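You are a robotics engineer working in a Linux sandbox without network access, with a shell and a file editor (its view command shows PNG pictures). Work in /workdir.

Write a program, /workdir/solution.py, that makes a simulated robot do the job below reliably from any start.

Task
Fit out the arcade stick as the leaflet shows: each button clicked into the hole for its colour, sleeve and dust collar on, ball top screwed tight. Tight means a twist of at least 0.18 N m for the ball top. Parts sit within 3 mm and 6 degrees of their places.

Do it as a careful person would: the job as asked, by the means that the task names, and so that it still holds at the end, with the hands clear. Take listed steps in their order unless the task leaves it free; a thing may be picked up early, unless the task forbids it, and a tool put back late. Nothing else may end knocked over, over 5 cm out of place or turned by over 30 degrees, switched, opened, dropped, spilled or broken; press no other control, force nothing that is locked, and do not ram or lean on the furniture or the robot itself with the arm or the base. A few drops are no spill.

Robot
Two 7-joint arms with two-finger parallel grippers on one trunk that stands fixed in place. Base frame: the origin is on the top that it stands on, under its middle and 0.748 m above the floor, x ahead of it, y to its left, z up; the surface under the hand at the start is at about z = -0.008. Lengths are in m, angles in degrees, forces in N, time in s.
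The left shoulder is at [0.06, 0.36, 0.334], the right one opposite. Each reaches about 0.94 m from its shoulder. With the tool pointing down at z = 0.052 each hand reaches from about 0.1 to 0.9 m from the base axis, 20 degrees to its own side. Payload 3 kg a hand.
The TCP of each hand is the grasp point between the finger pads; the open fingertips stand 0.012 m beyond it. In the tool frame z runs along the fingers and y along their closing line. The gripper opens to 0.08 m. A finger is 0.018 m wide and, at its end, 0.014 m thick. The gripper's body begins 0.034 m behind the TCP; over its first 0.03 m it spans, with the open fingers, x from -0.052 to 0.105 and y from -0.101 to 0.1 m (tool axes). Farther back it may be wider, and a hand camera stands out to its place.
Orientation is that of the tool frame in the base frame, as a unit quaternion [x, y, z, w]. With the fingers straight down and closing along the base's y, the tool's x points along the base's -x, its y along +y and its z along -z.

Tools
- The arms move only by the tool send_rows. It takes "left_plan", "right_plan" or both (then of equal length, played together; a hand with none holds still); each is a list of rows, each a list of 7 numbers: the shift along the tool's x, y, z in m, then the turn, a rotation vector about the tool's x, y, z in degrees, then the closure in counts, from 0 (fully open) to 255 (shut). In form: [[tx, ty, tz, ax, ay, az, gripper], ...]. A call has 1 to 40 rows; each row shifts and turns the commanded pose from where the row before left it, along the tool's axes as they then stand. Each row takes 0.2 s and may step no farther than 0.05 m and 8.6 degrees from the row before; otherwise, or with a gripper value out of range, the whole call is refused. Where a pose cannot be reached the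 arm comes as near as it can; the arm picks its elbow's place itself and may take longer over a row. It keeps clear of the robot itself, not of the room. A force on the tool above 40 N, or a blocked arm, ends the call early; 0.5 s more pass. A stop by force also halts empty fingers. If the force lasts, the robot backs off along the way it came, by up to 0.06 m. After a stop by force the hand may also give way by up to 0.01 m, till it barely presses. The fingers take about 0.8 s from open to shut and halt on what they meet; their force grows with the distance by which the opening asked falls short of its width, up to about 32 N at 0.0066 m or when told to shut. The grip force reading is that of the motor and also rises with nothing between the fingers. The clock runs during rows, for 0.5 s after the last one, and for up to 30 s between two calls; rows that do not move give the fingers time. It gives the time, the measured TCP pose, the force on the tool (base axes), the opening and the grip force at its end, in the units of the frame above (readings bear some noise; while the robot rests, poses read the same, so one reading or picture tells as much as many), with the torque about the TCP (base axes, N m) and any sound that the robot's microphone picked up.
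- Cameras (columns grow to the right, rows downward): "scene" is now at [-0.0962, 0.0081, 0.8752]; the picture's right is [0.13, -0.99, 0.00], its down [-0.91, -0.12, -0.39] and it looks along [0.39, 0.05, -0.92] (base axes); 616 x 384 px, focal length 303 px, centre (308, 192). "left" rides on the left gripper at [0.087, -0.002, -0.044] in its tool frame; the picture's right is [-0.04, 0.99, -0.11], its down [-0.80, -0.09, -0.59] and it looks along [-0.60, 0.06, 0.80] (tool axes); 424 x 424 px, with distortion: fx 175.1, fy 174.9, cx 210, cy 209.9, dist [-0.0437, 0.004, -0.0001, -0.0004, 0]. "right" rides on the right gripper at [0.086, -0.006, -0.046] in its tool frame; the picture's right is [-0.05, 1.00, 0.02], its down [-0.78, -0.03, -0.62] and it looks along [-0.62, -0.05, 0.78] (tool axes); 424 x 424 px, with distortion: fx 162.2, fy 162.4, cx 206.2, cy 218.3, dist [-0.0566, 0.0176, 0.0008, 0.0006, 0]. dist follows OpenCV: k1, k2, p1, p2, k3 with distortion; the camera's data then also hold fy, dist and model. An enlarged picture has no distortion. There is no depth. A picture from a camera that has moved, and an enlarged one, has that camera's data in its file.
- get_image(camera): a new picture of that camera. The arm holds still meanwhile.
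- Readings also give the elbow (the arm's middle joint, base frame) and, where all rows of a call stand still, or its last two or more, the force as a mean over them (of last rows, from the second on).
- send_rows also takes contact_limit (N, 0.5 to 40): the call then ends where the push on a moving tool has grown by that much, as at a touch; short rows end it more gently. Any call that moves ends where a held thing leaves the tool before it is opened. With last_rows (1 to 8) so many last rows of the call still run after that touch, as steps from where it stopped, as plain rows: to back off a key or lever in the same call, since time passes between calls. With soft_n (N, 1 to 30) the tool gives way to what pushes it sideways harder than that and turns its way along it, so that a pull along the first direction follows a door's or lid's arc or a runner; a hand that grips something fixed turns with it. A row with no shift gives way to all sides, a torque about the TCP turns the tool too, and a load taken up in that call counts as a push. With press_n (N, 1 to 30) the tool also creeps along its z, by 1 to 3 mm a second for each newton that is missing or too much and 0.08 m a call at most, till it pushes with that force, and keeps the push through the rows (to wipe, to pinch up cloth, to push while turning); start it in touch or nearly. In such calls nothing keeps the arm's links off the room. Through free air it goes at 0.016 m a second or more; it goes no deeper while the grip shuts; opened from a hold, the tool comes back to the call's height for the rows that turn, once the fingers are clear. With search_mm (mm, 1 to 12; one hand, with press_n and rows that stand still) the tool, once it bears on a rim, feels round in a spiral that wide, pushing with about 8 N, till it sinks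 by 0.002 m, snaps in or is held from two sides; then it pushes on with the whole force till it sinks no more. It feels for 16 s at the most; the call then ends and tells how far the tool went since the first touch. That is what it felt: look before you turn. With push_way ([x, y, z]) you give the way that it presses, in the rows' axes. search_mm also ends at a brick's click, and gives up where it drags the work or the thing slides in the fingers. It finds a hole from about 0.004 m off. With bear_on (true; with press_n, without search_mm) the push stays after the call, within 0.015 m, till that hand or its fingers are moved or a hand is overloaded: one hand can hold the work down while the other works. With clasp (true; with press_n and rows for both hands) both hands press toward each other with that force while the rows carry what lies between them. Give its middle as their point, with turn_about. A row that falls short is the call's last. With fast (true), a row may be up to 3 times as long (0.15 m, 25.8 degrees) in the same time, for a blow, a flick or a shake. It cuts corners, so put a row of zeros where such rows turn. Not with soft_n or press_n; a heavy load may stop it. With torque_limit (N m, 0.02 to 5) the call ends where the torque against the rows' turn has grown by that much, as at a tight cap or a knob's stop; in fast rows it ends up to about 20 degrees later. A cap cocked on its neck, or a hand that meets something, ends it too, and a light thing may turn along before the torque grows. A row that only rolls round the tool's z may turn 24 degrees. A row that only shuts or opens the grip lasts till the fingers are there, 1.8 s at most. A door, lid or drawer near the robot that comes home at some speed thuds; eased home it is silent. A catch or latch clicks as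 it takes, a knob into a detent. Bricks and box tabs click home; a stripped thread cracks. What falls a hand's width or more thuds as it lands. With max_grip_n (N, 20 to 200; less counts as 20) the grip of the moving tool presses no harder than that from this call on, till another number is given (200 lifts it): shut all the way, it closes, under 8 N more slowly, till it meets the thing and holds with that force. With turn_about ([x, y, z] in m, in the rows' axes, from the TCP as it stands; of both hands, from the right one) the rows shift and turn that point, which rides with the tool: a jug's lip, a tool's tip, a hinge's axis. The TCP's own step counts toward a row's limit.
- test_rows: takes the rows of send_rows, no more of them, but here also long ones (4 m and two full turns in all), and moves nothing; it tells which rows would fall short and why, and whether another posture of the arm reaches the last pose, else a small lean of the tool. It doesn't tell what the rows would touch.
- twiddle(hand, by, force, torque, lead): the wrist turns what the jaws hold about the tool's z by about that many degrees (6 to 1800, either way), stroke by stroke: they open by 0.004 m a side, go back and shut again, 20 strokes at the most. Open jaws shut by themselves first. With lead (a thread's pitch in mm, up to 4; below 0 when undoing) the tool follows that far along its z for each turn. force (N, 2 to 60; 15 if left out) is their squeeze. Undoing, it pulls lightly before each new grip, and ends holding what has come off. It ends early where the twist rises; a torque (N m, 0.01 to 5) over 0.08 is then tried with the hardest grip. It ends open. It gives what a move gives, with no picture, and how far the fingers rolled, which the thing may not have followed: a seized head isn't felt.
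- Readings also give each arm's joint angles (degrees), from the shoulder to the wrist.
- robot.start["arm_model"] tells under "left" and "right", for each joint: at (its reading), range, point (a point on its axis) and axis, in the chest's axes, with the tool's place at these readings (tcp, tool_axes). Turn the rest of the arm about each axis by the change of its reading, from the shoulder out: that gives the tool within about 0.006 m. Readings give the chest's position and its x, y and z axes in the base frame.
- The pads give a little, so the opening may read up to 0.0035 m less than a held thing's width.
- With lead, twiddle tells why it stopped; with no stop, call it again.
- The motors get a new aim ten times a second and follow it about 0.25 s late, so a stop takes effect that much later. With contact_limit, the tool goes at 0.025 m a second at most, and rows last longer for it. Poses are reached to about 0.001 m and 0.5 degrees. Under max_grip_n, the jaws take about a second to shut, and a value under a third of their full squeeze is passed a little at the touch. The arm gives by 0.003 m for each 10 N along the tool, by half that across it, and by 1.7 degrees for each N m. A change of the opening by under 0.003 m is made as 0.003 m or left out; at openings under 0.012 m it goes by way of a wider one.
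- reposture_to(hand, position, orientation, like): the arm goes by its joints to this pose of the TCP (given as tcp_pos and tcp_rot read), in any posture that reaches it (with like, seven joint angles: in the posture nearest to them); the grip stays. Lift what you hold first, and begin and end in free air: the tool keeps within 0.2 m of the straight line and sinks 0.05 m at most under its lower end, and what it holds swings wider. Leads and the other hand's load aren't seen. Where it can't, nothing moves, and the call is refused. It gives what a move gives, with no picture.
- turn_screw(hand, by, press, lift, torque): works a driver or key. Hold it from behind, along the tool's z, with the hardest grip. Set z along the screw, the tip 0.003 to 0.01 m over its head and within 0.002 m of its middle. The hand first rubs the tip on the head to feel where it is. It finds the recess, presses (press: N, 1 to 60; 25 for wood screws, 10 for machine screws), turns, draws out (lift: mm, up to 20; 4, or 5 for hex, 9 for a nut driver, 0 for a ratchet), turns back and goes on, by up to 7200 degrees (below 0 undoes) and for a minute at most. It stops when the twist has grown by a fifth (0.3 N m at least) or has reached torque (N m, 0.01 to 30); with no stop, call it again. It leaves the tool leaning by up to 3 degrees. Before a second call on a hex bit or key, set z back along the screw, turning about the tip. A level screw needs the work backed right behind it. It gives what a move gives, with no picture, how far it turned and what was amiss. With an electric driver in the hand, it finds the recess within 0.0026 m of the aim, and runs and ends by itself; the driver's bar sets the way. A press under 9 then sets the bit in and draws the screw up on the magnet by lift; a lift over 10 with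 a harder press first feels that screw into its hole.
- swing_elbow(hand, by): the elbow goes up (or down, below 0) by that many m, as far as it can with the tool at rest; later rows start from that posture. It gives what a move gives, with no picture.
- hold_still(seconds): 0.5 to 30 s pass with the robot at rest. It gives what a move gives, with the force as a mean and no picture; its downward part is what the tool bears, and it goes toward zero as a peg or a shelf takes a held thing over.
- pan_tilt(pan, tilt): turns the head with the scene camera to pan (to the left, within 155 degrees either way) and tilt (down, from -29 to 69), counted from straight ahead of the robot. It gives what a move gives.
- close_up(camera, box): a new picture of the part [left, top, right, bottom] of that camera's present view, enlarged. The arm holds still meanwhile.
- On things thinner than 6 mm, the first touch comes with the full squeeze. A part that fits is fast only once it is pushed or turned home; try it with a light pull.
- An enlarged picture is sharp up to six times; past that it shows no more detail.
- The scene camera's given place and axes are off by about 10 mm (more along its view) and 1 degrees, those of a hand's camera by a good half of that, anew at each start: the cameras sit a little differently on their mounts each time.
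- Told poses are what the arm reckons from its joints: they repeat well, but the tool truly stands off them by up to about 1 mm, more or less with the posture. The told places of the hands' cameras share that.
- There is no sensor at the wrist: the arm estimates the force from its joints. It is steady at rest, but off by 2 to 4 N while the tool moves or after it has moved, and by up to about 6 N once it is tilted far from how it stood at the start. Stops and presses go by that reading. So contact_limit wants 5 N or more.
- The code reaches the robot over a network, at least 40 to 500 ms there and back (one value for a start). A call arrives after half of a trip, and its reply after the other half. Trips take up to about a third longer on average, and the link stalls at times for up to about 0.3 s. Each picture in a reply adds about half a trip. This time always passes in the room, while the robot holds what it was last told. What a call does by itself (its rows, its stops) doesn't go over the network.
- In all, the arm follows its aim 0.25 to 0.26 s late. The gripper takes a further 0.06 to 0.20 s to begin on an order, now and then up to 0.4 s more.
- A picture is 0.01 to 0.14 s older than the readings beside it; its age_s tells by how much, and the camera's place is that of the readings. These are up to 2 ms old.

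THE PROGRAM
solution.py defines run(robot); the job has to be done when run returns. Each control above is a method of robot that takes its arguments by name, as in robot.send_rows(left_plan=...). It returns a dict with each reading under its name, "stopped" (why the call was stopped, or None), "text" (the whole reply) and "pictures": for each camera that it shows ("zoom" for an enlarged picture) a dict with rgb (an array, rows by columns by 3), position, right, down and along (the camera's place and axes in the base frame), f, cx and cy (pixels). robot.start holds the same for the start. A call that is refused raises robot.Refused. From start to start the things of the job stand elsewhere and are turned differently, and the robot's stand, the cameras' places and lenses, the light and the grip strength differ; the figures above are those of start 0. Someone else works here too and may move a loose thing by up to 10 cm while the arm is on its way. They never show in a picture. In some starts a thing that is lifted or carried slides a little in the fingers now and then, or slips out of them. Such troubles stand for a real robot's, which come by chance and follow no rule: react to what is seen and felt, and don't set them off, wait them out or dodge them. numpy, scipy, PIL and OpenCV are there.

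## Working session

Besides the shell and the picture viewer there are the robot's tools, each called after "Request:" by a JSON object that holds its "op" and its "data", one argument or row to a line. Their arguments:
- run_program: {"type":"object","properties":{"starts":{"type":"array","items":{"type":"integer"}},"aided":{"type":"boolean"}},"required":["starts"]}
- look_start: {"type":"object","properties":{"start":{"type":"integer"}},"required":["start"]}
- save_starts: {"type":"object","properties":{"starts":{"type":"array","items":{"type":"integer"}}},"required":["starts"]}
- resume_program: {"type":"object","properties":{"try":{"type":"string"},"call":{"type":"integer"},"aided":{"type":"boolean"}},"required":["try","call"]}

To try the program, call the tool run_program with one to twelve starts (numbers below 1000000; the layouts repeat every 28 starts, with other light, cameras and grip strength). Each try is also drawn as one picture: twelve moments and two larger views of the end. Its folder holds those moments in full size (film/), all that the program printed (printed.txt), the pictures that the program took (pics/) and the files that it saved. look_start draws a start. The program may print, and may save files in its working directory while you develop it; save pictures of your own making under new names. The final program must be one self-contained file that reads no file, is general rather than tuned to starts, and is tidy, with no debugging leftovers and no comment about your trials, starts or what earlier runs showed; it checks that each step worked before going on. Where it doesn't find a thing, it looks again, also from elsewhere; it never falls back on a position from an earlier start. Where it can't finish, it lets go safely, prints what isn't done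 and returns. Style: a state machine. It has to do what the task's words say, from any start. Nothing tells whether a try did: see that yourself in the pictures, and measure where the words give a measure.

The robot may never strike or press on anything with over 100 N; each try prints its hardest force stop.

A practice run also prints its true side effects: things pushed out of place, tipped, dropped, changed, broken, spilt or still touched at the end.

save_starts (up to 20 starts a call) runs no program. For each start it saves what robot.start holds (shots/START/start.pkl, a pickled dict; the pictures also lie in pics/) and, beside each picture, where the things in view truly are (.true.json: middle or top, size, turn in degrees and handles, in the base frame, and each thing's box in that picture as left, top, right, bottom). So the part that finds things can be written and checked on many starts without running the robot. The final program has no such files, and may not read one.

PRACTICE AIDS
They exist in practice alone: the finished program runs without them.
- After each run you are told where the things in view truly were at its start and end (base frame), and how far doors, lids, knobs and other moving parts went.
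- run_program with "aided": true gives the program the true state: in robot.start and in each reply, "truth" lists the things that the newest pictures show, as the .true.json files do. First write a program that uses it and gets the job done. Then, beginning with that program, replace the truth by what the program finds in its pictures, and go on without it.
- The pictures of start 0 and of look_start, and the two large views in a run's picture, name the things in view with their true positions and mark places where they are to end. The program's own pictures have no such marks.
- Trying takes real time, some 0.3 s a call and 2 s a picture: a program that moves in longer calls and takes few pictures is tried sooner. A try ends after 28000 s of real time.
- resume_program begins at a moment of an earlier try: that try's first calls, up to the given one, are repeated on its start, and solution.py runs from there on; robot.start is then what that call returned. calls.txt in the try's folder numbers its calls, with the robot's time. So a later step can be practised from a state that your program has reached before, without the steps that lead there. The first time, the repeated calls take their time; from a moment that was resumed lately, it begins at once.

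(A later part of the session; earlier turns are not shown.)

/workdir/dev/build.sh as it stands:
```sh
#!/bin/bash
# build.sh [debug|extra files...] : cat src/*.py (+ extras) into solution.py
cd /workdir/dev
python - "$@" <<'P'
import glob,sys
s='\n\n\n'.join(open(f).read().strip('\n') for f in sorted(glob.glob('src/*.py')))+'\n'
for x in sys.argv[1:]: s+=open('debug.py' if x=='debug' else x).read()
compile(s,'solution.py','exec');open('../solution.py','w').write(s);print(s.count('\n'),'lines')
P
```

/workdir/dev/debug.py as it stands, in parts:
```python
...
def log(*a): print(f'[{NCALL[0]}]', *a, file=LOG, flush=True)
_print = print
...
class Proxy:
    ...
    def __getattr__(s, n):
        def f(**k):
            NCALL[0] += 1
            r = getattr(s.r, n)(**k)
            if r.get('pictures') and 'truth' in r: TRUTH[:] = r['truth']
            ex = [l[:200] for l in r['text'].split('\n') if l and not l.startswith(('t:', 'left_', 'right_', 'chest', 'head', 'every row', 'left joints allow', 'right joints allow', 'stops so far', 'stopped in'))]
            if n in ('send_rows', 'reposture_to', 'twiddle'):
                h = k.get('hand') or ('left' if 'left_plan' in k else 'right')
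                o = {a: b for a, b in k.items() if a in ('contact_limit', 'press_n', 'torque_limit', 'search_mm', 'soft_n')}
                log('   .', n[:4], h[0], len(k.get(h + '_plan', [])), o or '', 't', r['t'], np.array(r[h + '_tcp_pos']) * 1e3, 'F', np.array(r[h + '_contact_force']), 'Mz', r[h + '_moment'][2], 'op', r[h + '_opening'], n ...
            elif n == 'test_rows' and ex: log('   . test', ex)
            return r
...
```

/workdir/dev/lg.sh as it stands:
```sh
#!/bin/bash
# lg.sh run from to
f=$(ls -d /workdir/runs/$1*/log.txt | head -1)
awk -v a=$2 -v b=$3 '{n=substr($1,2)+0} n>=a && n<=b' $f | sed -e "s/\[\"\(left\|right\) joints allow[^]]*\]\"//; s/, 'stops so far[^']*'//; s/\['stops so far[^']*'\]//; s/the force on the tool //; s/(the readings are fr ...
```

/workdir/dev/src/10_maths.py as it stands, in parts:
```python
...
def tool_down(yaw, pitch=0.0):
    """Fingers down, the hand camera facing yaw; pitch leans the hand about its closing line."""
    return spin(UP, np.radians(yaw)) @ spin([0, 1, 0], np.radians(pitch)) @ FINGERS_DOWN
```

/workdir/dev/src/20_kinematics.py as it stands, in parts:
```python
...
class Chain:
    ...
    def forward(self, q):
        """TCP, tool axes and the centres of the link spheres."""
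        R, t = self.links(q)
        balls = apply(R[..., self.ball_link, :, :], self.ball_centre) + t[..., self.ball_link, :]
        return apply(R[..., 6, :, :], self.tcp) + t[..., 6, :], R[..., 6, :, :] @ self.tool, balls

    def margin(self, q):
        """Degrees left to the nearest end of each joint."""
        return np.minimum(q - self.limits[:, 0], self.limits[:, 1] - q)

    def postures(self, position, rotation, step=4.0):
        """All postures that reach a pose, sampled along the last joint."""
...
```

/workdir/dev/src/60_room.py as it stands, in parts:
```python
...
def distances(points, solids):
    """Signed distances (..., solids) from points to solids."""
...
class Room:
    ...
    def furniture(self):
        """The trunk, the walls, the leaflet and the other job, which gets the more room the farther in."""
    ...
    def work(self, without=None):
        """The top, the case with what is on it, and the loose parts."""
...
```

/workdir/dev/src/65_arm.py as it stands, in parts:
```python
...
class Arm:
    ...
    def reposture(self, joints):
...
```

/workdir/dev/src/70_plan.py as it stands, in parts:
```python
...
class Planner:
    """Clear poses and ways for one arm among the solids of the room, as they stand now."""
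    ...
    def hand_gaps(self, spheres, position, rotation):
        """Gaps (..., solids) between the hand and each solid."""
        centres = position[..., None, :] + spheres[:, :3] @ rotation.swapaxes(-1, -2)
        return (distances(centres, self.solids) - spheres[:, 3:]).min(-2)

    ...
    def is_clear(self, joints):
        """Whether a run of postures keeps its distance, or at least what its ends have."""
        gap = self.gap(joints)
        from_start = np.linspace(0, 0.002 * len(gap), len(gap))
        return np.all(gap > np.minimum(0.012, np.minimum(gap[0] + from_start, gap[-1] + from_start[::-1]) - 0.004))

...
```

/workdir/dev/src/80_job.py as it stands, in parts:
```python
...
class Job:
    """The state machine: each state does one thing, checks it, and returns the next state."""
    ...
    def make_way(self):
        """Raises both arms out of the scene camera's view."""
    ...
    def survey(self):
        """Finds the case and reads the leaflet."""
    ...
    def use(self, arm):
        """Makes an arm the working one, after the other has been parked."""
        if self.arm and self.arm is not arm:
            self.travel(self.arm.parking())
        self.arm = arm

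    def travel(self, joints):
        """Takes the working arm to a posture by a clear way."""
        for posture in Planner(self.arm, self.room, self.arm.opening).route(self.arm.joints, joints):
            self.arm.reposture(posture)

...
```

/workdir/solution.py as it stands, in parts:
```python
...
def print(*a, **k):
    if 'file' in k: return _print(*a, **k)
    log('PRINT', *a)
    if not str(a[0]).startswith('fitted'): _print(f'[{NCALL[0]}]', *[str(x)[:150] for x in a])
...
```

```bash
cd /workdir/dev; ./lg.sh 019_start1 0 55 150 | grep -v found; ./lg.sh 019_start1 372 379 150
```

```text
[1] . send l 3 t 1.3 [583.5 247.2 420. ] F [ 0.7 -0.2 -1.3] Mz -0.17 op 0.08 
[2] . send r 2 t 2.7 [ 625.5 -232.8 420. ] F [ 0.3 -0.8 -0.3] Mz -0.09 op 0.08 
[3] . repo r 0 t 4.8 [ 449.5 -280.1 550.7] F [-0.8 -1.8 0.2] Mz -0.09 op 0.08 [ 12 -27 0 114 0 93 12] 
[4] . repo l 0 t 6.7 [450.1 279.7 550.3] F [ 0.6 -0.4 -0.7] Mz -0.22 op 0.08 [ 12 -27 0 114 0 93 12] 
[5] STATE -> survey cpu 0.0
[15] STATE -> calibrate cpu 4.4
[16] . repo l 0 t 20.7 [374.9 189.7 484.2] F [0.5 1.7 1.5] Mz -0.02 op 0.08 [ 3 -39 16 131 15 87 -9] 
[17] . repo l 0 t 22.3 [326.3 159.6 375.7] F [1.4 0.4 0.8] Mz 0.13 op 0.08 [ -9 -52 34 148 31 80 -31] 
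[18] . repo l 0 t 23.9 [309.7 217.4 255.5] F [-0.4 0.5 0.9] Mz 0.1 op 0.08 [-17 -62 49 166 45 71 -51] 
[20] . repo l 0 t 26.7 [316.8 214.8 227.9] F [-1.4 0.9 -1.1] Mz 0.08 op 0.08 [ 0 -38 39 164 12 59 -47] 
[21] . repo l 0 t 28.5 [326.1 170. 167.6] F [-0.1 1.8 0.1] Mz -0.06 op 0.08 [ 13 -16 33 161 -18 46 -47] 
[23] . repo l 0 t 32.0 [311.3 173.8 188.3] F [ 0.7 1.7 -2.1] Mz -0.02 op 0.08 [ -1 -30 47 163 16 50 -111] 
[24] . repo l 0 t 34.7 [321. 179.5 177.2] F [-0.4 0.1 -0.7] Mz 0.01 op 0.08 [ -17 -42 63 166 51 50 -176] 
[26] . repo l 0 t 37.7 [323.8 226.8 276.3] F [ 0.6 0.5 -0.5] Mz -0.33 op 0.08 [ -23 -51 37 162 47 79 -132] 
[28] . repo l 0 t 42.5 [307.3 183.1 168.9] F [-0.5 0.3 1.1] Mz 0.05 op 0.08 [-18 -49 68 168 59 54 -10] 
[30] . repo l 0 t 44.9 [349.8 199.5 203. ] F [ 0.3 -1.1 -0.8] Mz -0.12 op 0.08 [-27 -33 53 159 45 62 9] 
[31] . repo l 0 t 46.6 [398.4 283.1 234.9] F [ 0.1 0.8 -0.5] Mz -0.16 op 0.08 [-42 -21 44 149 34 74 25] 
[33] . repo l 0 t 49.5 [360.8 206.8 234.1] F [ 0.3 0.7 -0.6] Mz -0.15 op 0.08 [-32 -39 54 155 44 70 63] 
[34] . repo l 0 t 51.5 [323. 168.3 225.8] F [-0.1 1.1 1.1] Mz -0.05 op 0.08 [-21 -57 62 162 54 67 101] 
[36] . repo l 0 t 54.2 [335.9 113. 361.5] F [ 0.3 0.5 -0.8] Mz -0.29 op 0.08 [-11 -48 41 146 36 76 71] 
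[37] . repo l 0 t 56.0 [382.1 160.5 481.3] F [ 0.6 -1.4 -1.7] Mz -0.4 op 0.08 [ 2 -37 20 130 17 84 42] 
[38] . repo l 0 t 57.8 [450.3 280.1 549.6] F [-0.6 -0.8 -0.8] Mz -0.03 op 0.08 [ 12 -27 0 114 0 93 12] 
[39] . repo r 0 t 59.8 [468.6 -42.1 392.7] F [ 0.2 -1.2 0.1] Mz -0.01 op 0.08 [ 21 -11 20 123 -10 63 25] 
[40] . repo r 0 t 61.6 [271.5 161.8 247.6] F [ 0.3 -0.3 1.9] Mz -0.06 op 0.08 [ 25 5 44 132 -18 32 37] 
[42] . repo r 0 t 64.3 [318.6 186.5 171.6] F [-1.6 -0.4 1.5] Mz -0.07 op 0.08 [ 30 29 32 110 12 53 67] 
[44] . repo r 0 t 69.2 [304.9 190.1 163.7] F [-2.1 -1.2 0.9] Mz -0.2 op 0.08 [ 24 33 43 109 -13 54 -59] 
[45] . repo r 0 t 73.3 [304.1 209.7 178.8] F [-0.4 0.7 0.9] Mz -0.14 op 0.08 [ 17 37 56 109 -38 54 -184] 
[47] . repo r 0 t 77.4 [282.3 198.3 165.2] F [ 0.1 -1.8 1. ] Mz 0.02 op 0.08 [ 36 28 37 113 -34 52 -94] 
[48] . repo r 0 t 80.6 [274.5 196.1 205.8] F [-0.6 0.8 -1. ] Mz -0.13 op 0.08 [ 54 18 20 116 -30 50 -4] 
[49] . repo r 0 t 83.8 [263.3 196.6 277. ] F [-0.4 -2.4 0.7] Mz -0.08 op 0.08 [ 73 8 0 119 -26 48 85] 
[51] . repo r 0 t 88.2 [304.8 190.6 171. ] F [-1.4 0.3 1.7] Mz 0.03 op 0.08 [ 58 21 8 115 -4 44 -16] 
[53] . repo r 0 t 90.8 [254.1 207.4 166.9] F [-1.7 -1.2 -1.4] Mz 0.0 op 0.08 [ 49 33 30 100 -29 72 -19] 
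[54] . repo r 0 t 92.6 [293.9 220.3 237.9] F [-1.3 -1.3 0.1] Mz 0.14 op 0.08 [ 39 44 52 85 -54 99 -23] 
[55] STATE -> make_way cpu 0.0
[372] . repo r 0 t 642.3 [304.5 190.8 170.8] F [ 0.9 -0.1 1.9] Mz 0.09 op 0.08 [ 59 21 7 115 -4 44 -16] 
[374] . repo r 0 t 645.0 [253.3 207.6 166.4] F [-0.8 -2.2 -0.2] Mz 0.02 op 0.08 [ 49 33 30 100 -29 72 -20] 
[375] . repo r 0 t 646.8 [293.2 221.2 237.4] F [-0.4 -1.4 1.3] Mz -0.01 op 0.08 [ 39 44 52 84 -54 100 -23] 
[376] PRINT calibrate: reposture_to was refused: it found no way there; nothing moved
[376] STATE -> make_way cpu 0.0
[377] . send l 1 t 648.3 [450.6 280.3 550.1] F [-1.1 0.4 -0.5] Mz -0.02 op 0.08 
[378] . send r 5 t 650.3 [293.2 221.6 420.3] F [-0.6 -1.6 0. ] Mz 0.06 op 0.08 
[379] PRINT make_way: reposture_to was refused: it found no way there; nothing moved
[379] STATE -> make_way cpu 0.0
```

View /workdir/runs/019_start3/film.png

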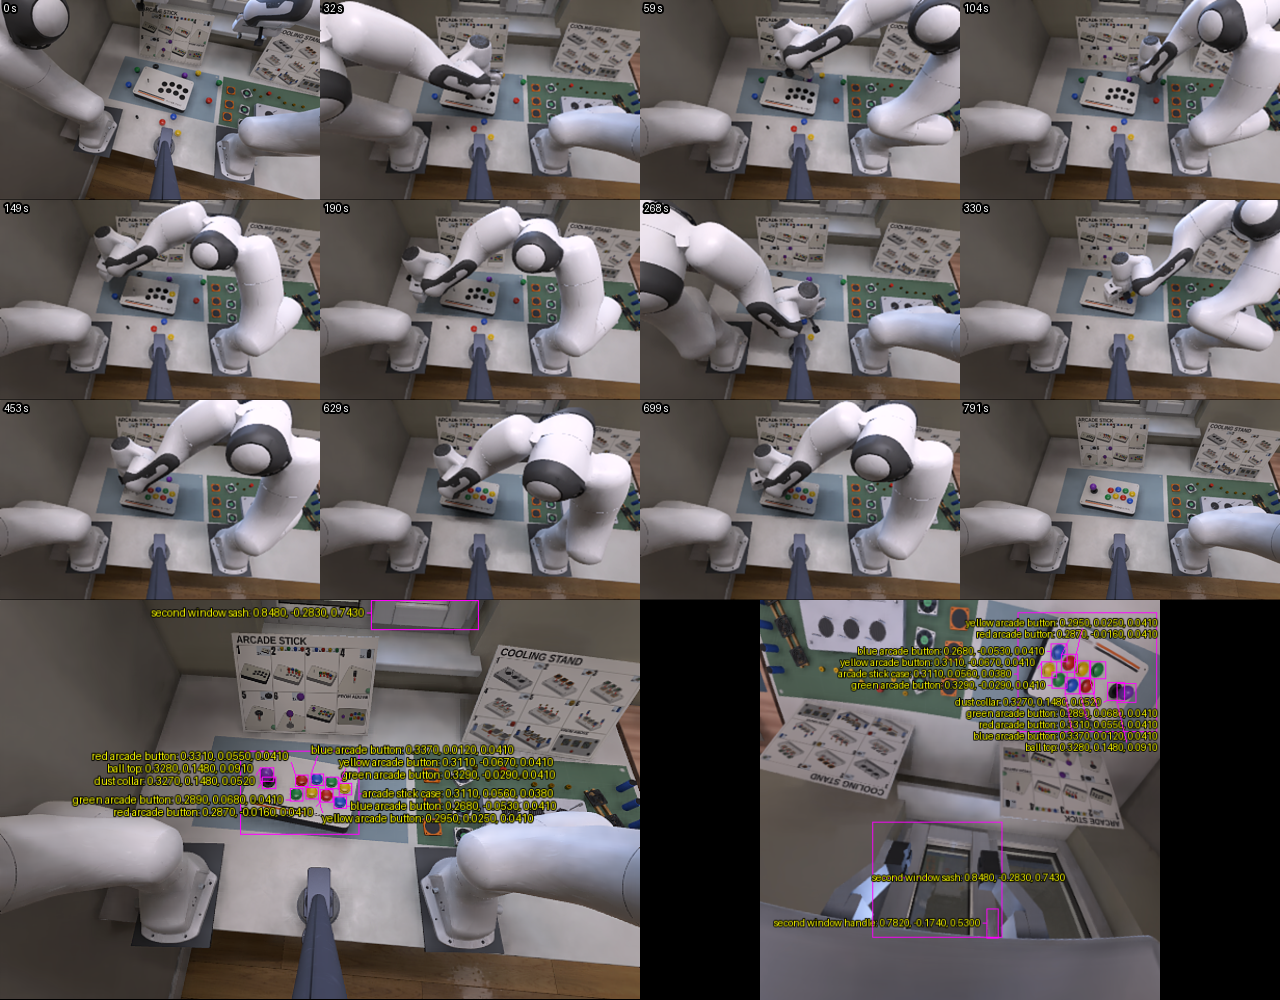

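```bash
cd /workdir/dev; python3 - <<'E'
s=open('debug.py').read()
s=s.replace("""            r = getattr(s.r, n)(**k)
""","""            try: r = getattr(s.r, n)(**k)
            except s.Refused as e:
                log('   . REFUSED', n, {a: np.round(b, 3).tolist() for a, b in k.items() if a in ('position', 'like')}, k.get('hand'), str(e)[:80]); raise
""")
open('debug.py','w').write(s)
E
cat > exp/e24.py <<'E'

def run(robot):
    j = Job(Proxy(robot)); j.make_way(); j.survey(); room=j.room; room.doubt=0.0
    arm=j.arms[1]; j.use(arm); rng=np.random.default_rng(1)
    P=Planner(arm,room,0.08); nt=len(room.trunk); nf=len(room.furniture()+room.work())
    own=np.r_[np.arange(nt),np.arange(nf,len(P.solids))]; rest=np.arange(nt,nf)
    def gaps(q):
        p,R,c=arm.chain.forward(q); link=arm.chain.ball_link
        A=distances(c[link>1],P.solids)-arm.chain.ball_radius[link>1,None]
        return np.vstack([A,P.hand_gaps(P.hand,p,R)])
    n=0; out=[]
    while n<44:
        p=rng.uniform((0.05,-0.1,0.12),(0.35,0.42,0.4)) if n%2 else rng.uniform((0.02,-0.15,0.08),(0.2,0.2,0.3)); R=tool_down(rng.uniform(0,360),rng.uniform(-30,30))
        Q=arm.chain.postures(p,R,6.)
        if not len(Q): continue
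        q=Q[rng.integers(len(Q))]
        if abs(q[2])>70 or abs(q[4])>70 or q[3]>155: continue
        G=gaps(q); g=G[:,own].min()
        if G[:,rest].min()<0.04 or not 0.0<g<0.05: continue
        # safe posture nearby
        q0=None
        for _ in range(300):
            c=q+rng.normal(size=7)*8
            if arm.chain.margin(c).min()>5 and gaps(c)[:,own].min()>0.08 and gaps(c)[:,rest].min()>0.04 and P.is_clear(np.linspace(c,q,8)): q0=c;break
        if q0 is None: continue
        n+=1
        try: j.travel(q0)
        except Setback as e: continue
        a,b=np.unravel_index(G[:,own].argmin(),G[:,own].shape)
        try:
            arm.reposture(q); res=f'ok d{np.abs(arm.joints-q).max():.0f} g{gaps(arm.joints)[:,own].min()*1e3:.0f}'
            arm.reposture(q0)
        except Setback as e: res='NO '+str(e)[26:50]
        out.append((round(g*1e3),int(a),int(b),res))
    _print(*sorted(out,key=lambda o:(o[2]>2,o[0])),sep='\n')
E
./build.sh debug exp/e24.py
```

```text
1925 lines
```

Request:
{"op": "run_program", "data": {
  "starts": [1],
  "aided": true
}}

```text
start 1: the program ran to its end; ended at 453 s after 221 calls; force stops 0; side effects: none; picture: runs/020_start1/film.png
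truly, at the start (base frame, m): arcade stick case middle [0.329, 0.148, 0.04], turned 105.0 degrees; dust collar middle [0.518, -0.045, 0.005], turned 42.0 degrees; red arcade button middle [0.53, -0.149, 0.013], turned 164.0 degrees; yellow arcade button middle [0.219, -0.232, 0.013], turned 80.0 degrees; green arcade button middle [0.263, 0.384, 0.013], turned -141.0 degrees; blue arcade button middle [0.141, 0.038, 0.013], turned 165.0 degrees; green arcade button middle [0.36, -0.127, 0.013], turned -108.0 degrees; blue arcade button middle [0.16, 0.213, 0.013], turned 125.0 degrees; red arcade button middle [0.432, -0.081, 0.013], turned -17.0 degrees; yellow arcade button middle [0.068, -0.156, 0.013], turned -2.0 degrees; ball top middle [0.365, 0.367, 0.015], turned -26.0 degrees; arcade stick leaflet middle [0.598, 0.236, 0.128], turned -87.0 degrees; second window handle middle [0.8, -0.043, 0.537], turned to 0.0 degrees (shut 0.0, open 90.0); dust filter middle [0.433, -0.263, 0.004], turned -107.0 degrees; white fan middle [0.46, -0.358, 0.007], turned -75.0 degrees; speed knob middle [0.519, -0.45, 0.009], turned 73.0 degrees
truly, at the end (base frame, m): arcade stick case middle [0.329, 0.148, 0.04], turned 105.0 degrees; shaft sleeve middle [0.167, 0.131, 0.012], turned 120.0 degrees; dust collar middle [0.518, -0.045, 0.005], turned 42.0 degrees; red arcade button middle [0.53, -0.149, 0.013], turned 164.0 degrees; yellow arcade button middle [0.219, -0.232, 0.013], turned 80.0 degrees; green arcade button middle [0.263, 0.384, 0.013], turned -141.0 degrees; blue arcade button middle [0.141, 0.038, 0.013], turned 165.0 degrees; green arcade button middle [0.36, -0.127, 0.013], turned -108.0 degrees; blue arcade button middle [0.16, 0.213, 0.013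], turned 125.0 degrees; red arcade button middle [0.432, -0.081, 0.013], turned -17.0 degrees; yellow arcade button middle [0.068, -0.156, 0.013], turned -2.0 degrees; ball top middle [0.365, 0.367, 0.015], turned -26.0 degrees; dust filter middle [0.346, -0.265, 0.004], turned -83.0 degrees; dust filter middle [0.433, -0.263, 0.004], turned -107.0 degrees; dust filter middle [0.267, -0.28, 0.004], turned -79.0 degrees; white fan middle [0.354, -0.355, 0.007], turned -84.0 degrees
truly, parts that move: second window handle turns from 0 (shut) to 90 (open) degrees: 0 at the start, 0 to 0 on the way, 0 at the end; second window sash turns from 0 (shut) to 80 (open) degrees: 0 at the start, 0 to 0 on the way, 0 at the end
(0, 12, 2, 'ok d0 g2')
(1, 18, 2, 'ok d3 g1')
(1, 6, 2, 'ok d4 g16')
(3, 12, 2, 'ok d1 g3')
(3, 12, 2, 'ok d2 g1')
(4, 12, 2, 'ok d5 g2')
(5, 11, 2, 'ok d1 g6')
(8, 6, 2, 'ok d5 g30')
(11, 12, 2, 'ok d1 g13')
(14, 9, 2, 'ok d2 g12')
(16, 18, 2, 'ok d1 g16')
(28, 9, 2, 'ok d1 g30')
(28, 9, 2, 'ok d3 g30')
(28, 12, 2, 'ok d0 g28')
(32, 18, 2, 'ok d2 g31')
(35, 12, 2, 'ok d1 g36')
(35, 12, 2, 'ok d0 g35')
(36, 12, 2, 'ok d0 g37')
(36, 14, 2, 'ok d7 g36')
(43, 9, 2, 'ok d1 g42')
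(49, 10, 2, 'ok d1 g51')
(2, 12, 9, 'NO it found no way there; n')
(8, 18, 9, 'NO it found no way there; n')
(13, 14, 29, 'ok d0 g13')
(13, 12, 9, 'ok d6 g17')
(14, 12, 9, 'NO it found no way there; n')
(15, 18, 5, 'NO it found no way there; n')
(16, 12, 9, 'ok d1 g17')
(21, 18, 9, 'ok d2 g22')
(22, 18, 9, 'ok d1 g23')
(23, 14, 29, 'ok d1 g23')
(27, 18, 9, 'ok d1 g27')
(28, 15, 9, 'ok d1 g27')
(28, 14, 29, 'ok d1 g26')
(31, 18, 9, 'ok d1 g29')
(32, 18, 9, 'ok d2 g33')
(32, 18, 9, 'ok d5 g31')
(34, 18, 5, 'ok d2 g34')
(36, 18, 9, 'ok d1 g36')
(36, 18, 9, 'ok d0 g36')
(36, 12, 9, 'ok d2 g35')
(45, 12, 9, 'ok d0 g45')
(48, 16, 29, 'ok d2 g48')
(48, 18, 29, 'ok d2 g49')
```

```bash
cd /workdir/dev; ./lg.sh 019_start3 0 600 170 | grep -B1 "passed its\|search_mm"; ./lg.sh 019_start3 0 600 170 | grep -n "PRINT"; ./lg.sh 019_start3 335 440 150 | grep -v "op 0.04[34]\|STATE"
```

```text
[93] . send r 3 t 128.5 [310.3 -67.1 68.7] F [-3.1 -0.8 11.4] Mz 0.08 op 0.0 
[94] . send r 3 t 129.5 [310.1 -67.9 67.8] F [ 0. -0.1 0.4] Mz 0.18 op 0.0 row 3 : passed its limit at 54 N ['heard: snap']
--
[264] . send r 3 t 342.4 [286.6 -15.8 68.8] F [-1.1 -4.4 16. ] Mz 0.08 op 0.0 
[265] . send r 3 t 343.7 [286.3 -16.4 67.6] F [-1.6 0.5 0.4] Mz 0.1 op 0.0005 row 3 : passed its limit at 40 N ['heard: snap']
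--
[301] . send l 3 t 388.3 [295.4 25.8 68.3] F [-1.6 4.8 15.2] Mz -0.12 op 0.0 
[302] . send l 3 t 389.4 [295. 26.5 67.4] F [-2.2 5.9 14.9] Mz -0.14 op 0.0 row 3 : passed its limit at 40 N ['heard: snap']
106:[95] PRINT fitted: yellow button
151:[129] PRINT fitted: green button
196:[163] PRINT fitted: blue button
242:[198] PRINT fitted: red button
286:[230] PRINT fitted: blue button
333:[266] PRINT fitted: red button
381:[303] PRINT fitted: yellow button
426:[337] PRINT fitted: green button
461:[361] PRINT fitted: sleeve
494:[383] PRINT fitted: collar
636:[509] PRINT fitted: ball top
[335] . send l 3 t 428.8 [288.2 68.2 68.4] F [-0.7 0.6 4.4] Mz -0.04 op 0.0 
[336] . send l 3 t 430.0 [288.2 68.4 67.6] F [0.2 1.9 5.8] Mz -0.17 op 0.0 ['heard: snap']
[337] . send l 3 t 431.1 [288. 68.5 94.7] F [0.2 0.2 0.2] Mz -0.16 op 0.0 
[337] PRINT fitted: green button
[337] stance Step(kind='sleeve', hole=None) right cost 3.5 pitch 0 yaw 120 [125.3 171.5 18.7]
[338] . repo l 0 t 433.4 [456.6 122.6 298. ] F [1.2 0.9 0.7] Mz -0.04 op 0.0 [ 23 -12 9 138 -1 55 2] 
[339] . repo l 0 t 435.3 [449.9 280.3 550.2] F [ 1.2 -0.1 -0.2] Mz -0.28 op 0.0 [ 12 -27 0 114 0 93 12] 
[340] . repo r 0 t 437.6 [440.9 6.4 327. ] F [-2.1 0.3 -0.6] Mz 0.07 op 0.0 [ 28 -2 18 121 -10 63 -6] 
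[341] . repo r 0 t 439.9 [125.2 171.1 102. ] F [ 0.3 -0.5 -0.1] Mz 0.14 op 0.0 [ 54 23 27 130 -20 31 -23] 
[342] . send r 2 t 441.3 [125.2 171.1 102. ] F [ 0.1 -0.4 -0.2] Mz 0.14 op 0.0281 
[343] found sleeve [125.4 171.2 7.4] tilt 0.0 s 1.00 err [-0.6 0.2 0.4] truetilt 0
[345] . send r 5 t 443.2 [125.4 170.9 45.6] F [-1.2 -0.4 -0.1] Mz 0.06 op 0.0281 
[346] . send r 10 {'contact_limit': 6} t 445.8 [125.2 171.4 18.4] F [-1.8 -1.1 1. ] Mz 0.16 op 0.0281 
[347] . send r 2 t 446.9 [125.2 171.4 18.5] F [-1.8 -1. 1.1] Mz 0.16 op 0.0138 
[348] . send r 7 t 448.9 [126. 170.5 102.3] F [-0.6 -1.4 -0.9] Mz 0.02 op 0.0138 
[349] fit check_grip sleeve [126.1 170.4 91.6] tilt 0.0 s 0.84 err [0.1 0.4 0.6] truetilt 0 moved [-0.2 -0. -0.4]
[349] fit check_grip sleeve [127.6 167.7 94.3] tilt 3.0 s 0.75 err [ 1.6 -2.3 3.3] truetilt 0 moved [ 2.9 0. -3.1]
[350] . send r 2 t 450.3 [126.2 170.3 135.1] F [-0.4 -1.3 -1.2] Mz -0.1 op 0.0138 
[351] . send r 11 t 453.1 [327.3 147.7 135. ] F [-1.6 -0.4 0.7] Mz 0.04 op 0.0138 
[352] stance Step(kind='sleeve', hole=None) right cost 1.7 pitch -0 yaw 120 [327.9 148. 72.2]
[353] fit look_at_case case s 0.87 moved [ 0.1 0.2 -0.1] 0.03
[354] fit check_grip sleeve [327.5 147.9 124.4] tilt 0.2 s 0.84 err [-0.5 -0.1 0.4] truetilt 0 moved [-0.1 -0.2 -0.2]
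[354] fit check_grip sleeve [329. 145.1 127.2] tilt 3.1 s 0.78 err [ 1. -2.9 3.2] truetilt 0 moved [ 3. -0.1 -2.9]
[355] . send r 5 {'contact_limit': 10} t 455.1 [327.9 148.1 112.1] F [-0.6 0.3 -0.4] Mz 0.24 op 0.0138 
[356] fit check_grip sleeve [328.2 148.4 101.4] tilt 0.1 s 0.84 err [0.2 0.4 0.4] truetilt 0 moved [-0.1 -0.2 0.2]
[356] fit check_grip sleeve [329.7 145.7 104.1] tilt 3.1 s 0.76 err [ 1.7 -2.3 3.1] truetilt 0 moved [ 3. -0.1 -2.5]
[357] . send r 1 {'contact_limit': 10} t 456.0 [327.5 148.1 109.1] F [-0.5 0.3 -0.4] Mz 0.28 op 0.0138 
[358] . send r 31 {'contact_limit': 6} t 462.8 [327.7 148. 72.1] F [-1.6 -1.2 -1.1] Mz 0.23 op 0.0138 
[359] . send r 2 t 464.0 [327.7 148. 72. ] F [-1.9 -1.2 -1.3] Mz 0.22 op 0.0218 
[360] . send r 7 t 466.0 [327.3 147.7 135.2] F [ 0.8 1.1 -1.5] Mz -0.03 op 0.0218 
[361] fit is_seated sleeve [327.5 148.1 60.1] tilt 0.1 s 0.84 err [-0.5 0.1 0.1] truetilt 0 moved [-0.7 -0.1 -0.2]
[361] PRINT fitted: sleeve
[361] stance Step(kind='collar', hole=None) right cost 7.6 pitch 10 yaw -0 [469.9 132.7 11.9]
[362] . repo r 0 t 469.9 [470.1 132.5 101.5] F [-2.1 0.1 -0.2] Mz 0.08 op 0.0218 [ 37 37 13 100 -1 50 48] 
[363] . send r 2 t 471.5 [470. 132.4 101.5] F [-2.2 -0.1 -0.4] Mz 0.07 op 0.0369 
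[364] found collar [470.2 132.2 -0.4] tilt 0.0 s 0.89 err [0.2 0.2 0.6] truetilt 0
[366] . send r 5 t 473.3 [469.9 132.5 47.2] F [ 0.9 -1.6 0.2] Mz 0.02 op 0.0369 
[367] . send r 12 {'contact_limit': 6} t 476.3 [470.4 132.3 11.4] F [-0.3 -0.7 0.5] Mz 0.21 op 0.0369 
[368] . send r 2 t 477.7 [470.5 132.3 11.5] F [-0.4 -0.6 0.7] Mz 0.21 op 0.0221 
[369] . send r 8 t 479.9 [469.7 132.3 101.5] F [-0.5 0.4 -0.1] Mz -0.01 op 0.0221 
[370] fit check_grip collar [469.4 131.8 90. ] tilt 0.2 s 0.98 err [ 0.4 -0.2 0. ] truetilt 0 moved [ 0.1 -0.3 -0.4]
[370] fit check_grip collar [469.5 131.8 89.9] tilt 1.0 s 0.97 err [ 0.5 -0.2 -0.1] truetilt 0 moved [-0.1 -0.4 -0.4]
[371] . send r 2 t 481.3 [469.4 132. 127.6] F [-0.3 -0.2 -1. ] Mz -0.05 op 0.0221 
[372] . send r 8 t 483.5 [327.8 148.8 128.6] F [-0.6 -0.1 -0.3] Mz -0.07 op 0.0221 
[373] stance Step(kind='collar', hole=None) right cost 3.6 pitch 10 yaw -0 [328.5 148.7 65.1]
[374] fit look_at_case case s 0.97 moved [ 0.4 -0.3 -0.1] 0.03
[375] fit check_grip collar [327.3 148.6 116.6] tilt 0.1 s 0.98 err [ 0.3 -0.4 0.6] truetilt 0 moved [0.1 0.2 0.5]
[375] fit check_grip collar [327.4 148.5 116.5] tilt 0.5 s 0.98 err [ 0.4 -0.5 0.5] truetilt 0 moved [-0.1 0.2 0.6]
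[376] . send r 5 {'contact_limit': 10} t 485.5 [328.1 148.3 105.6] F [-1.2 -0.6 0. ] Mz 0.11 op 0.0221 
[377] fit check_grip collar [327.7 148. 94.3] tilt 0.1 s 0.94 err [-0.3 0. 0.3] truetilt 0 moved [-0.1 -0. -0.7]
[377] fit check_grip collar [327.9 148. 94.2] tilt 0.6 s 0.94 err [-0.1 0. 0.2] truetilt 0 moved [-0.3 -0. -0.6]
[378] . send r 1 {'contact_limit': 10} t 486.4 [328.2 148.3 102. ] F [-0.5 0.2 0. ] Mz 0.08 op 0.0221 
[379] . send r 31 {'contact_limit': 6} t 489.9 [328.5 148.4 88.6] F [-1. -1. 0.7] Mz 0.18 op 0.0221 row 15 : changed by as much as was asked 
[380] . send r 20 {'contact_limit': 6} t 494.5 [327.9 147.8 64.3] F [-1.6 1.6 0.5] Mz 0.26 op 0.0221 
[381] . send r 2 t 495.7 [327.8 147.8 64.3] F [-1.7 1.6 0.5] Mz 0.25 op 0.0299 
[382] . send r 7 t 497.7 [327.1 148.6 128. ] F [ 0.3 0.4 -2.1] Mz -0.13 op 0.0299 
[383] fit is_seated collar [327.9 147.5 51.8] tilt 0.3 s 0.74 err [ 0.9 -0.5 -0.2] truetilt 0 moved [-0.6 -0.4 -0.8]
[383] PRINT fitted: collar
[383] stance Step(kind='ball top', hole=None) right cost 3.6 pitch 0 yaw 165 [428.4 -52.9 14. ]
[384] . repo r 0 t 501.4 [391.5 51.2 110. ] F [-0.4 -0.1 -1.3] Mz 0.16 op 0.0299 [ 40 19 10 130 0 34 -33] 
[385] . repo r 0 t 504.3 [428.7 -53. 102.3] F [-1. 0.3 -1.5] Mz -0.06 op 0.0299 [ 40 14 0 142 0 25 -125] 
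[386] . send r 2 t 505.5 [428.7 -53. 102.2] F [-1.1 0.3 -1.4] Mz -0.06 op 0.051 
[387] found ball top [428.4 -53.2 11.2] tilt 0.0 s 1.00 err [-0.6 -0.2 0.2] truetilt 0
[389] . send r 5 t 507.3 [428.4 -53.7 45.6] F [-1. -2. 0.8] Mz 0.05 op 0.051 
[390] . send r 11 {'contact_limit': 6} t 510.1 [428.4 -53.2 13.9] F [-1.8 0.3 -0.1] Mz 0.21 op 0.051 
[391] . send r 2 t 511.5 [428.5 -53.3 13.8] F [-1.7 0.3 -0.1] Mz 0.21 op 0.0343 
[392] . send r 8 t 513.7 [427.9 -53.1 102.2] F [-0.5 0.8 0.2] Mz -0.09 op 0.0343 
[393] fit check_grip ball top [427.6 -53.1 99.8] tilt 0.7 s 1.00 err [-0.4 -0.1 0.8] truetilt 1 moved [-0.1 0.1 -0.2]
[393] fit check_grip ball top [427.5 -53. 99.7] tilt 0.6 s 1.00 err [-0.5 -0. 0.7] truetilt 1 moved [-0.2 0.1 -0.2]
[394] . send r 2 t 515.1 [427.7 -53.5 130. ] F [-0.7 0.5 -1.4] Mz 0.02 op 0.0343 
[395] . send r 12 t 518.1 [328.6 147.3 130.6] F [-0.9 -1. 0.1] Mz 0.06 op 0.0343 
[396] stance Step(kind='ball top', hole=None) right cost 0.4 pitch 0 yaw 170 [328.8 147.8 102.5]
[397] fit look_at_case case s 0.86 moved [-0.6 0.2 0. ] 0.05
[398] fit check_grip ball top [328.2 147.4 128.6] tilt 0.2 s 0.97 err [-0.8 0.4 0.6] truetilt 0 moved [-0.1 -0. -0.4]
[398] fit check_grip ball top [328.2 147.4 128.6] tilt 0.7 s 0.97 err [-0.8 0.4 0.6] truetilt 0 moved [-0.2 -0. -0.4]
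[399] . send r 5 {'contact_limit': 10} t 520.0 [328.4 147.5 107. ] F [-2.1 -0.6 1.4] Mz 0.24 op 0.0343 
[400] fit check_grip ball top [328. 147.7 104.8] tilt 0.4 s 1.00 err [-1. 0.7 0.8] truetilt 0 moved [ 0. -0.1 0.2]
[400] fit check_grip ball top [328. 147.7 104.8] tilt 0.4 s 1.00 err [-1. 0.7 0.8] truetilt 0 moved [-0. -0.1 0.2]
[401] . send r 1 {'contact_limit': 10} t 521.0 [328.4 147.2 104.3] F [-2.8 -0.7 1.5] Mz 0.2 op 0.0343 
[402] . send r 5 {'contact_limit': 6} t 522.6 [328.2 147.7 100.8] F [-2.4 -0.2 1.4] Mz 0.18 op 0.0343 row 5 : changed by as much as was asked 
[403] . send r 4 t 524.0 [328.2 147.7 100.8] F [-1.5 -1.3 -0.1] Mz -0.28 op 0.0348 
[404] . send r 16 {'torque_limit': 0.3} t 527.8 [328.2 147.8 100.6] F [-1. -1.5 0.5] Mz 0.02 op 0.0348 
[405] . send r 5 t 529.4 [328.2 147.7 100.6] F [ 0.9 1.9 -9.5] Mz 0.04 op 0.0348 
[406] . send r 4 t 530.8 [328.2 147.7 100.6] F [-0.1 -0.6 -5.6] Mz 0.04 op 0.0348 
[407] . send r 2 t 532.4 [328.2 147.8 100.6] F [-0.9 -2. 0.1] Mz 0.04 op 0.0429 
[408] . send r 11 t 535.2 [328.5 147.5 131.7] F [-1.4 0.6 -1.4] Mz -0.03 op 0.0429 
[409] fit look_at_case case s 0.78 moved [-0. -0.3 -0. ] 0.02
[410] . send r 2 t 536.3 [328.5 147.6 131.7] F [-1.3 0.4 -1.4] Mz -0.03 op 0.0458 
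[411] . repo r 0 t 537.5 [327.9 147.5 143.3] F [-1. -0.8 -1. ] Mz 0.04 op 0.0458 [ 56 20 6 122 -4 38 -100] 
[413] . send r 11 {'contact_limit': 6} t 540.3 [327.9 147.8 100.6] F [ 0.5 -0.2 -0.2] Mz 0.08 op 0.0458 
[414] . send r 10 t 542.9 [328.3 147.9 101.1] F [-1.3 -0.2 -0.6] Mz 0.03 op 0.0458 
[415] . send r 2 t 544.6 [328.2 147.9 101.2] F [-1.3 -0.1 -0.4] Mz 0.02 op 0.0351 
[416] . send r 19 {'torque_limit': 0.3} t 550.6 [328.2 147.9 100.7] F [ 0.1 -3. 0.5] Mz 0.02 op 0.0351 
[417] . send r 2 t 551.8 [328.2 147.7 100.6] F [ 0. -2.9 0.2] Mz 0.0 op 0.046 
[418] . send r 19 t 556.2 [328. 147.5 100.9] F [-1.3 -0.4 -1.1] Mz 0.11 op 0.046 
[419] . send r 2 t 557.6 [328.1 147.5 101. ] F [-0.2 -0.7 -1. ] Mz 0.1 op 0.0343 
[420] . send r 19 {'torque_limit': 0.3} t 563.2 [328.2 147.9 100.4] F [-1.4 -1.4 -0.5] Mz 0.02 op 0.0343 
[421] . send r 2 t 565.1 [328.1 147.8 101.1] F [-1.5 -1.5 -0.4] Mz -0.04 op 0.0463 
[422] . send r 19 t 569.6 [328. 147.7 100.9] F [-1.1 0. 0.6] Mz 0.1 op 0.0463 
[423] . send r 2 t 571.2 [328.2 147.6 100.9] F [-1.1 0.1 0.6] Mz 0.11 op 0.0351 
[424] . send r 19 {'torque_limit': 0.3} t 576.4 [328.2 147.8 100.4] F [0.7 1. 0.1] Mz -0.06 op 0.0351 
[425] . send r 2 t 578.3 [328.2 147.7 101.1] F [-0.4 -0.2 1. ] Mz 0.05 op 0.046 
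[426] . send r 19 t 582.8 [328. 147.7 101.1] F [1. 0.4 0.1] Mz 0.1 op 0.046 
[427] . send r 2 t 584.1 [328.1 147.5 100.9] F [ 2.2 -0.5 0.1] Mz 0.14 op 0.0346 
[428] . send r 19 {'torque_limit': 0.3} t 589.3 [328.2 147.9 100.4] F [-2.5 -0.6 -0.5] Mz -0.03 op 0.0346 
[429] . send r 2 t 591.2 [328.2 147.8 101.1] F [-2.1 -1.3 -1.1] Mz -0.01 op 0.0455 
[430] . send r 19 t 595.6 [327.5 147.7 100.8] F [ 0.7 -0.3 -0.1] Mz 0.03 op 0.0455 
[431] . send r 2 t 597.3 [328. 147.6 100.8] F [ 0.5 -0.5 0.2] Mz 0.01 op 0.0348 
[432] . send r 19 {'torque_limit': 0.3} t 604.5 [328.3 148.2 100.4] F [-0.2 -0.9 0.5] Mz 0.1 op 0.0348 
[433] . send r 2 t 606.4 [328.3 148.1 101.1] F [-1.3 -0.4 0. ] Mz 0.07 op 0.0458 
[434] . send r 19 t 610.9 [328.1 148. 101. ] F [-0.4 -0.6 0. ] Mz -0.11 op 0.0458 
[435] . send r 2 t 612.2 [328.4 147.9 101.2] F [ 0.7 -0.8 0. ] Mz -0.13 op 0.0351 
[436] . send r 19 {'torque_limit': 0.3} t 618.7 [328.4 147.7 100.7] F [-1.1 1. 0.3] Mz 0.09 op 0.0351 row 18 : the torque grew by the amount asked 
[437] . send r 8 t 620.9 [328.4 147.7 100.7] F [-1.5 1.3 0. ] Mz 0.04 op 0.0351 
[438] . send r 2 t 622.1 [328.4 147.6 100.6] F [-1.6 1.1 -0.1] Mz 0.02 op 0.0429 
[439] . send r 5 t 623.6 [328. 147.7 143.2] F [-0.5 0.2 -1.5] Mz -0.02 op 0.0429 
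[440] fit look_at_case case s 0.90 moved [ 0.6 0.3 -0. ] 0.09
```

```bash
cd /workdir/dev; ./lg.sh 019_start3 440 511 150 | grep "STATE\|repo\|torque grew" ; ./lg.sh 019_start3 500 511 150 | grep -v repo
```

```text
[442] . repo r 0 t 625.9 [328.6 148.3 143.5] F [-1.8 0.4 -1.2] Mz 0.11 op 0.046 [ 70 20 -8 122 5 38 -46] 
[459] . send r 19 {'torque_limit': 0.3} t 672.8 [328.2 148.1 98.1] F [-0.2 0.1 0.5] Mz 0.15 op 0.0351 row 8 : the torque grew by the amount asked 
[459] STATE -> tighten cpu 0.7
[462] STATE -> screw cpu 0.0
[465] . repo r 0 t 680.0 [328.2 148.1 144.3] F [-0.6 0.4 -1.4] Mz -0.07 op 0.046 [ 65 20 -2 122 1 38 -58] 
[494] . send r 19 {'torque_limit': 0.3} t 764.0 [328.7 147.9 96.6] F [-0.3 -1.5 0.1] Mz 0.06 op 0.0351 row 4 : the torque grew by the amount asked 
[494] STATE -> tighten cpu 1.0
[497] STATE -> screw cpu 0.0
[500] . repo r 0 t 771.3 [328.1 147.6 143.4] F [-1.5 0.3 1.9] Mz -0.03 op 0.046 [ 50 20 13 122 -7 38 -113] 
[505] . send r 19 {'torque_limit': 0.3} t 780.0 [328.4 148.1 92.7] F [-2.3 -0.4 -0.4] Mz -0.24 op 0.0351 row 3 : the torque grew by the amount asked 
[505] STATE -> tighten cpu 0.4
[508] STATE -> check_seat cpu 0.0
[509] STATE -> tick_off cpu 0.0
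[509] STATE -> choose cpu 0.0
[509] STATE -> finish cpu 0.0
[510] . repo r 0 t 788.3 [498.6 -53. 355.3] F [-0.1 -0.5 -0.5] Mz 0.06 op 0.0429 [ 29 -2 8 118 -8 66 -76] 
[511] . repo r 0 t 791.1 [ 450.3 -280.6 550.8] F [-1.6 -1.1 -1.3] Mz 0.05 op 0.0429 [ 12 -27 0 114 0 93 12] 
[502] . send r 13 {'contact_limit': 6} t 774.5 [328.4 147.5 93.1] F [-0.4 -0.3 0.9] Mz 0.03 op 0.046 
[503] . send r 10 t 777.2 [328.5 148.5 93. ] F [-1.1 -1.7 0.9] Mz 0.11 op 0.046 
[504] . send r 2 t 778.7 [328.3 148.2 92.7] F [-0.4 -2.2 1.1] Mz 0.14 op 0.0351 
[505] . send r 19 {'torque_limit': 0.3} t 780.0 [328.4 148.1 92.7] F [-2.3 -0.4 -0.4] Mz -0.24 op 0.0351 row 3 : the torque grew by the amount asked 
[505] STATE -> tighten cpu 0.4
[506] . send r 8 t 782.2 [328.4 148.1 92.7] F [-1.4 -1.3 -1.2] Mz 0.54 op 0.0351 
[507] . send r 2 t 783.4 [328.4 148.1 92.7] F [-2.1 -0.8 -1.5] Mz 0.08 op 0.0429 
[508] . send r 6 t 785.1 [328.2 148. 143.7] F [-1.6 -1.2 -1.6] Mz -0.15 op 0.0429 
[508] STATE -> check_seat cpu 0.0
[509] fit is_seated ball top [327.8 147.5 90.8] tilt 0.0 s 1.00 err [-0.2 -0.5 -0.2] truetilt 0 moved [-0.4 -0.5 -0.7]
[509] STATE -> tick_off cpu 0.0
[509] PRINT fitted: ball top
[509] STATE -> choose cpu 0.0
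[509] STATE -> finish cpu 0.0
```

```bash
cd /workdir; cat > dev/exp/e25.py <<'E'
import numpy as np, re
from scipy.spatial.transform import Rotation as Ro
def run(robot):
    h='right'
    def go(dz,a=0,n=40,**k):
        r=robot.send_rows(**{h+'_plan':[[0,0,dz,0,0,a,255]]*n},**k)
        R=Ro.from_quat(r[h+'_tcp_rot']).as_matrix()
        return np.array([r[h+'_tcp_pos'][2]*1e3,np.degrees(np.arctan2(-R[0,1],R[1,1]))])
    p=go(-0.01,0,3)
    for dz,a,k in ((0.04,0.04,{}),(0.06,0.06,{}),(0.14,0.14,{}),(0.06,2,{}),(0.06,-2,{'torque_limit':0.5}),(0.14,2,{'torque_limit':0.5})):
        q=go(-dz/1e3,a,**k); print(dz,a,k,np.round((q-p)/40,3)); p=q
E
cp dev/exp/e25.py solution.py
```

```text
(no output)
```

Request:
{"op": "resume_program", "data": {
  "try": "014_start3",
  "call": 97
}}

```text
start 3: the program ran to its end; ended at 182 s after 7 calls; force stops 0; side effects: none; picture: runs/021_start3/film.png
truly, at the start (base frame, m): arcade stick case middle [0.311, 0.057, 0.038], turned -101.0 degrees; shaft sleeve middle [0.126, 0.171, 0.007], turned 100.0 degrees; dust collar middle [0.47, 0.132, -0.001], turned 45.0 degrees; red arcade button middle [0.12, 0.031, 0.008], turned -16.0 degrees; blue arcade button middle [0.161, -0.023, 0.008], turned 110.0 degrees; green arcade button middle [0.416, 0.237, 0.008], turned 36.0 degrees; yellow arcade button middle [0.46, -0.133, 0.008], turned -176.0 degrees; green arcade button middle [0.415, -0.26, 0.008], turned 162.0 degrees; yellow arcade button middle [0.077, -0.059, 0.008], turned -99.0 degrees; red arcade button middle [0.29, -0.208, 0.008], turned 152.0 degrees; blue arcade button middle [0.307, 0.263, 0.008], turned -151.0 degrees; ball top middle [0.429, -0.053, 0.011], turned -14.0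 degrees; arcade stick leaflet middle [0.619, 0.051, 0.12], turned -91.0 degrees; dust filter middle [0.384, -0.335, -0.003], turned -90.0 degrees; white fan middle [0.378, -0.423, 0.001], turned -64.0 degrees; thumb nut middle [0.411, -0.472, 0.0], turned 128.0 degrees
truly, at the end (base frame, m): arcade stick case middle [0.311, 0.057, 0.038], turned -101.0 degrees; shaft sleeve middle [0.126, 0.171, 0.007], turned 100.0 degrees; dust collar middle [0.47, 0.132, -0.001], turned 45.0 degrees; red arcade button middle [0.12, 0.031, 0.008], turned -16.0 degrees; blue arcade button middle [0.161, -0.023, 0.008], turned 110.0 degrees; green arcade button middle [0.416, 0.237, 0.008], turned 36.0 degrees; yellow arcade button middle [0.311, -0.067, 0.042], turned -171.0 degrees; green arcade button middle [0.415, -0.26, 0.008], turned 162.0 degrees; yellow arcade button middle [0.077, -0.059, 0.008], turned -99.0 degrees; red arcade button middle [0.29, -0.208, 0.008], turned 152.0 degrees; blue arcade button middle [0.307, 0.263, 0.008], turned -151.0 degrees; ball top middle [0.429, -0.053, 0.011], turned -14.0 degrees; dust filter middle [0.293, -0.327, -0.003], turned -88.0 degrees; dust filter middle [0.218, -0.317, -0.003], turned -89.0 degrees; dust filter middle [0.384, -0.335, -0.003], turned -90.0 degrees; arcade stick leaflet middle [0.619, 0.051, 0.12], turned -91.0 degrees
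0.04 0.04 {} [-0.005 -0.038]
0.06 0.06 {} [ 0.093 -0.065]
0.14 0.14 {} [ 0.097 -0.135]
0.06 2 {} [ 0.11  -1.996]
0.06 -2 {'torque_limit': 0.5} [0.102 1.994]
0.14 2 {'torque_limit': 0.5} [ 0.108 -1.996]
```

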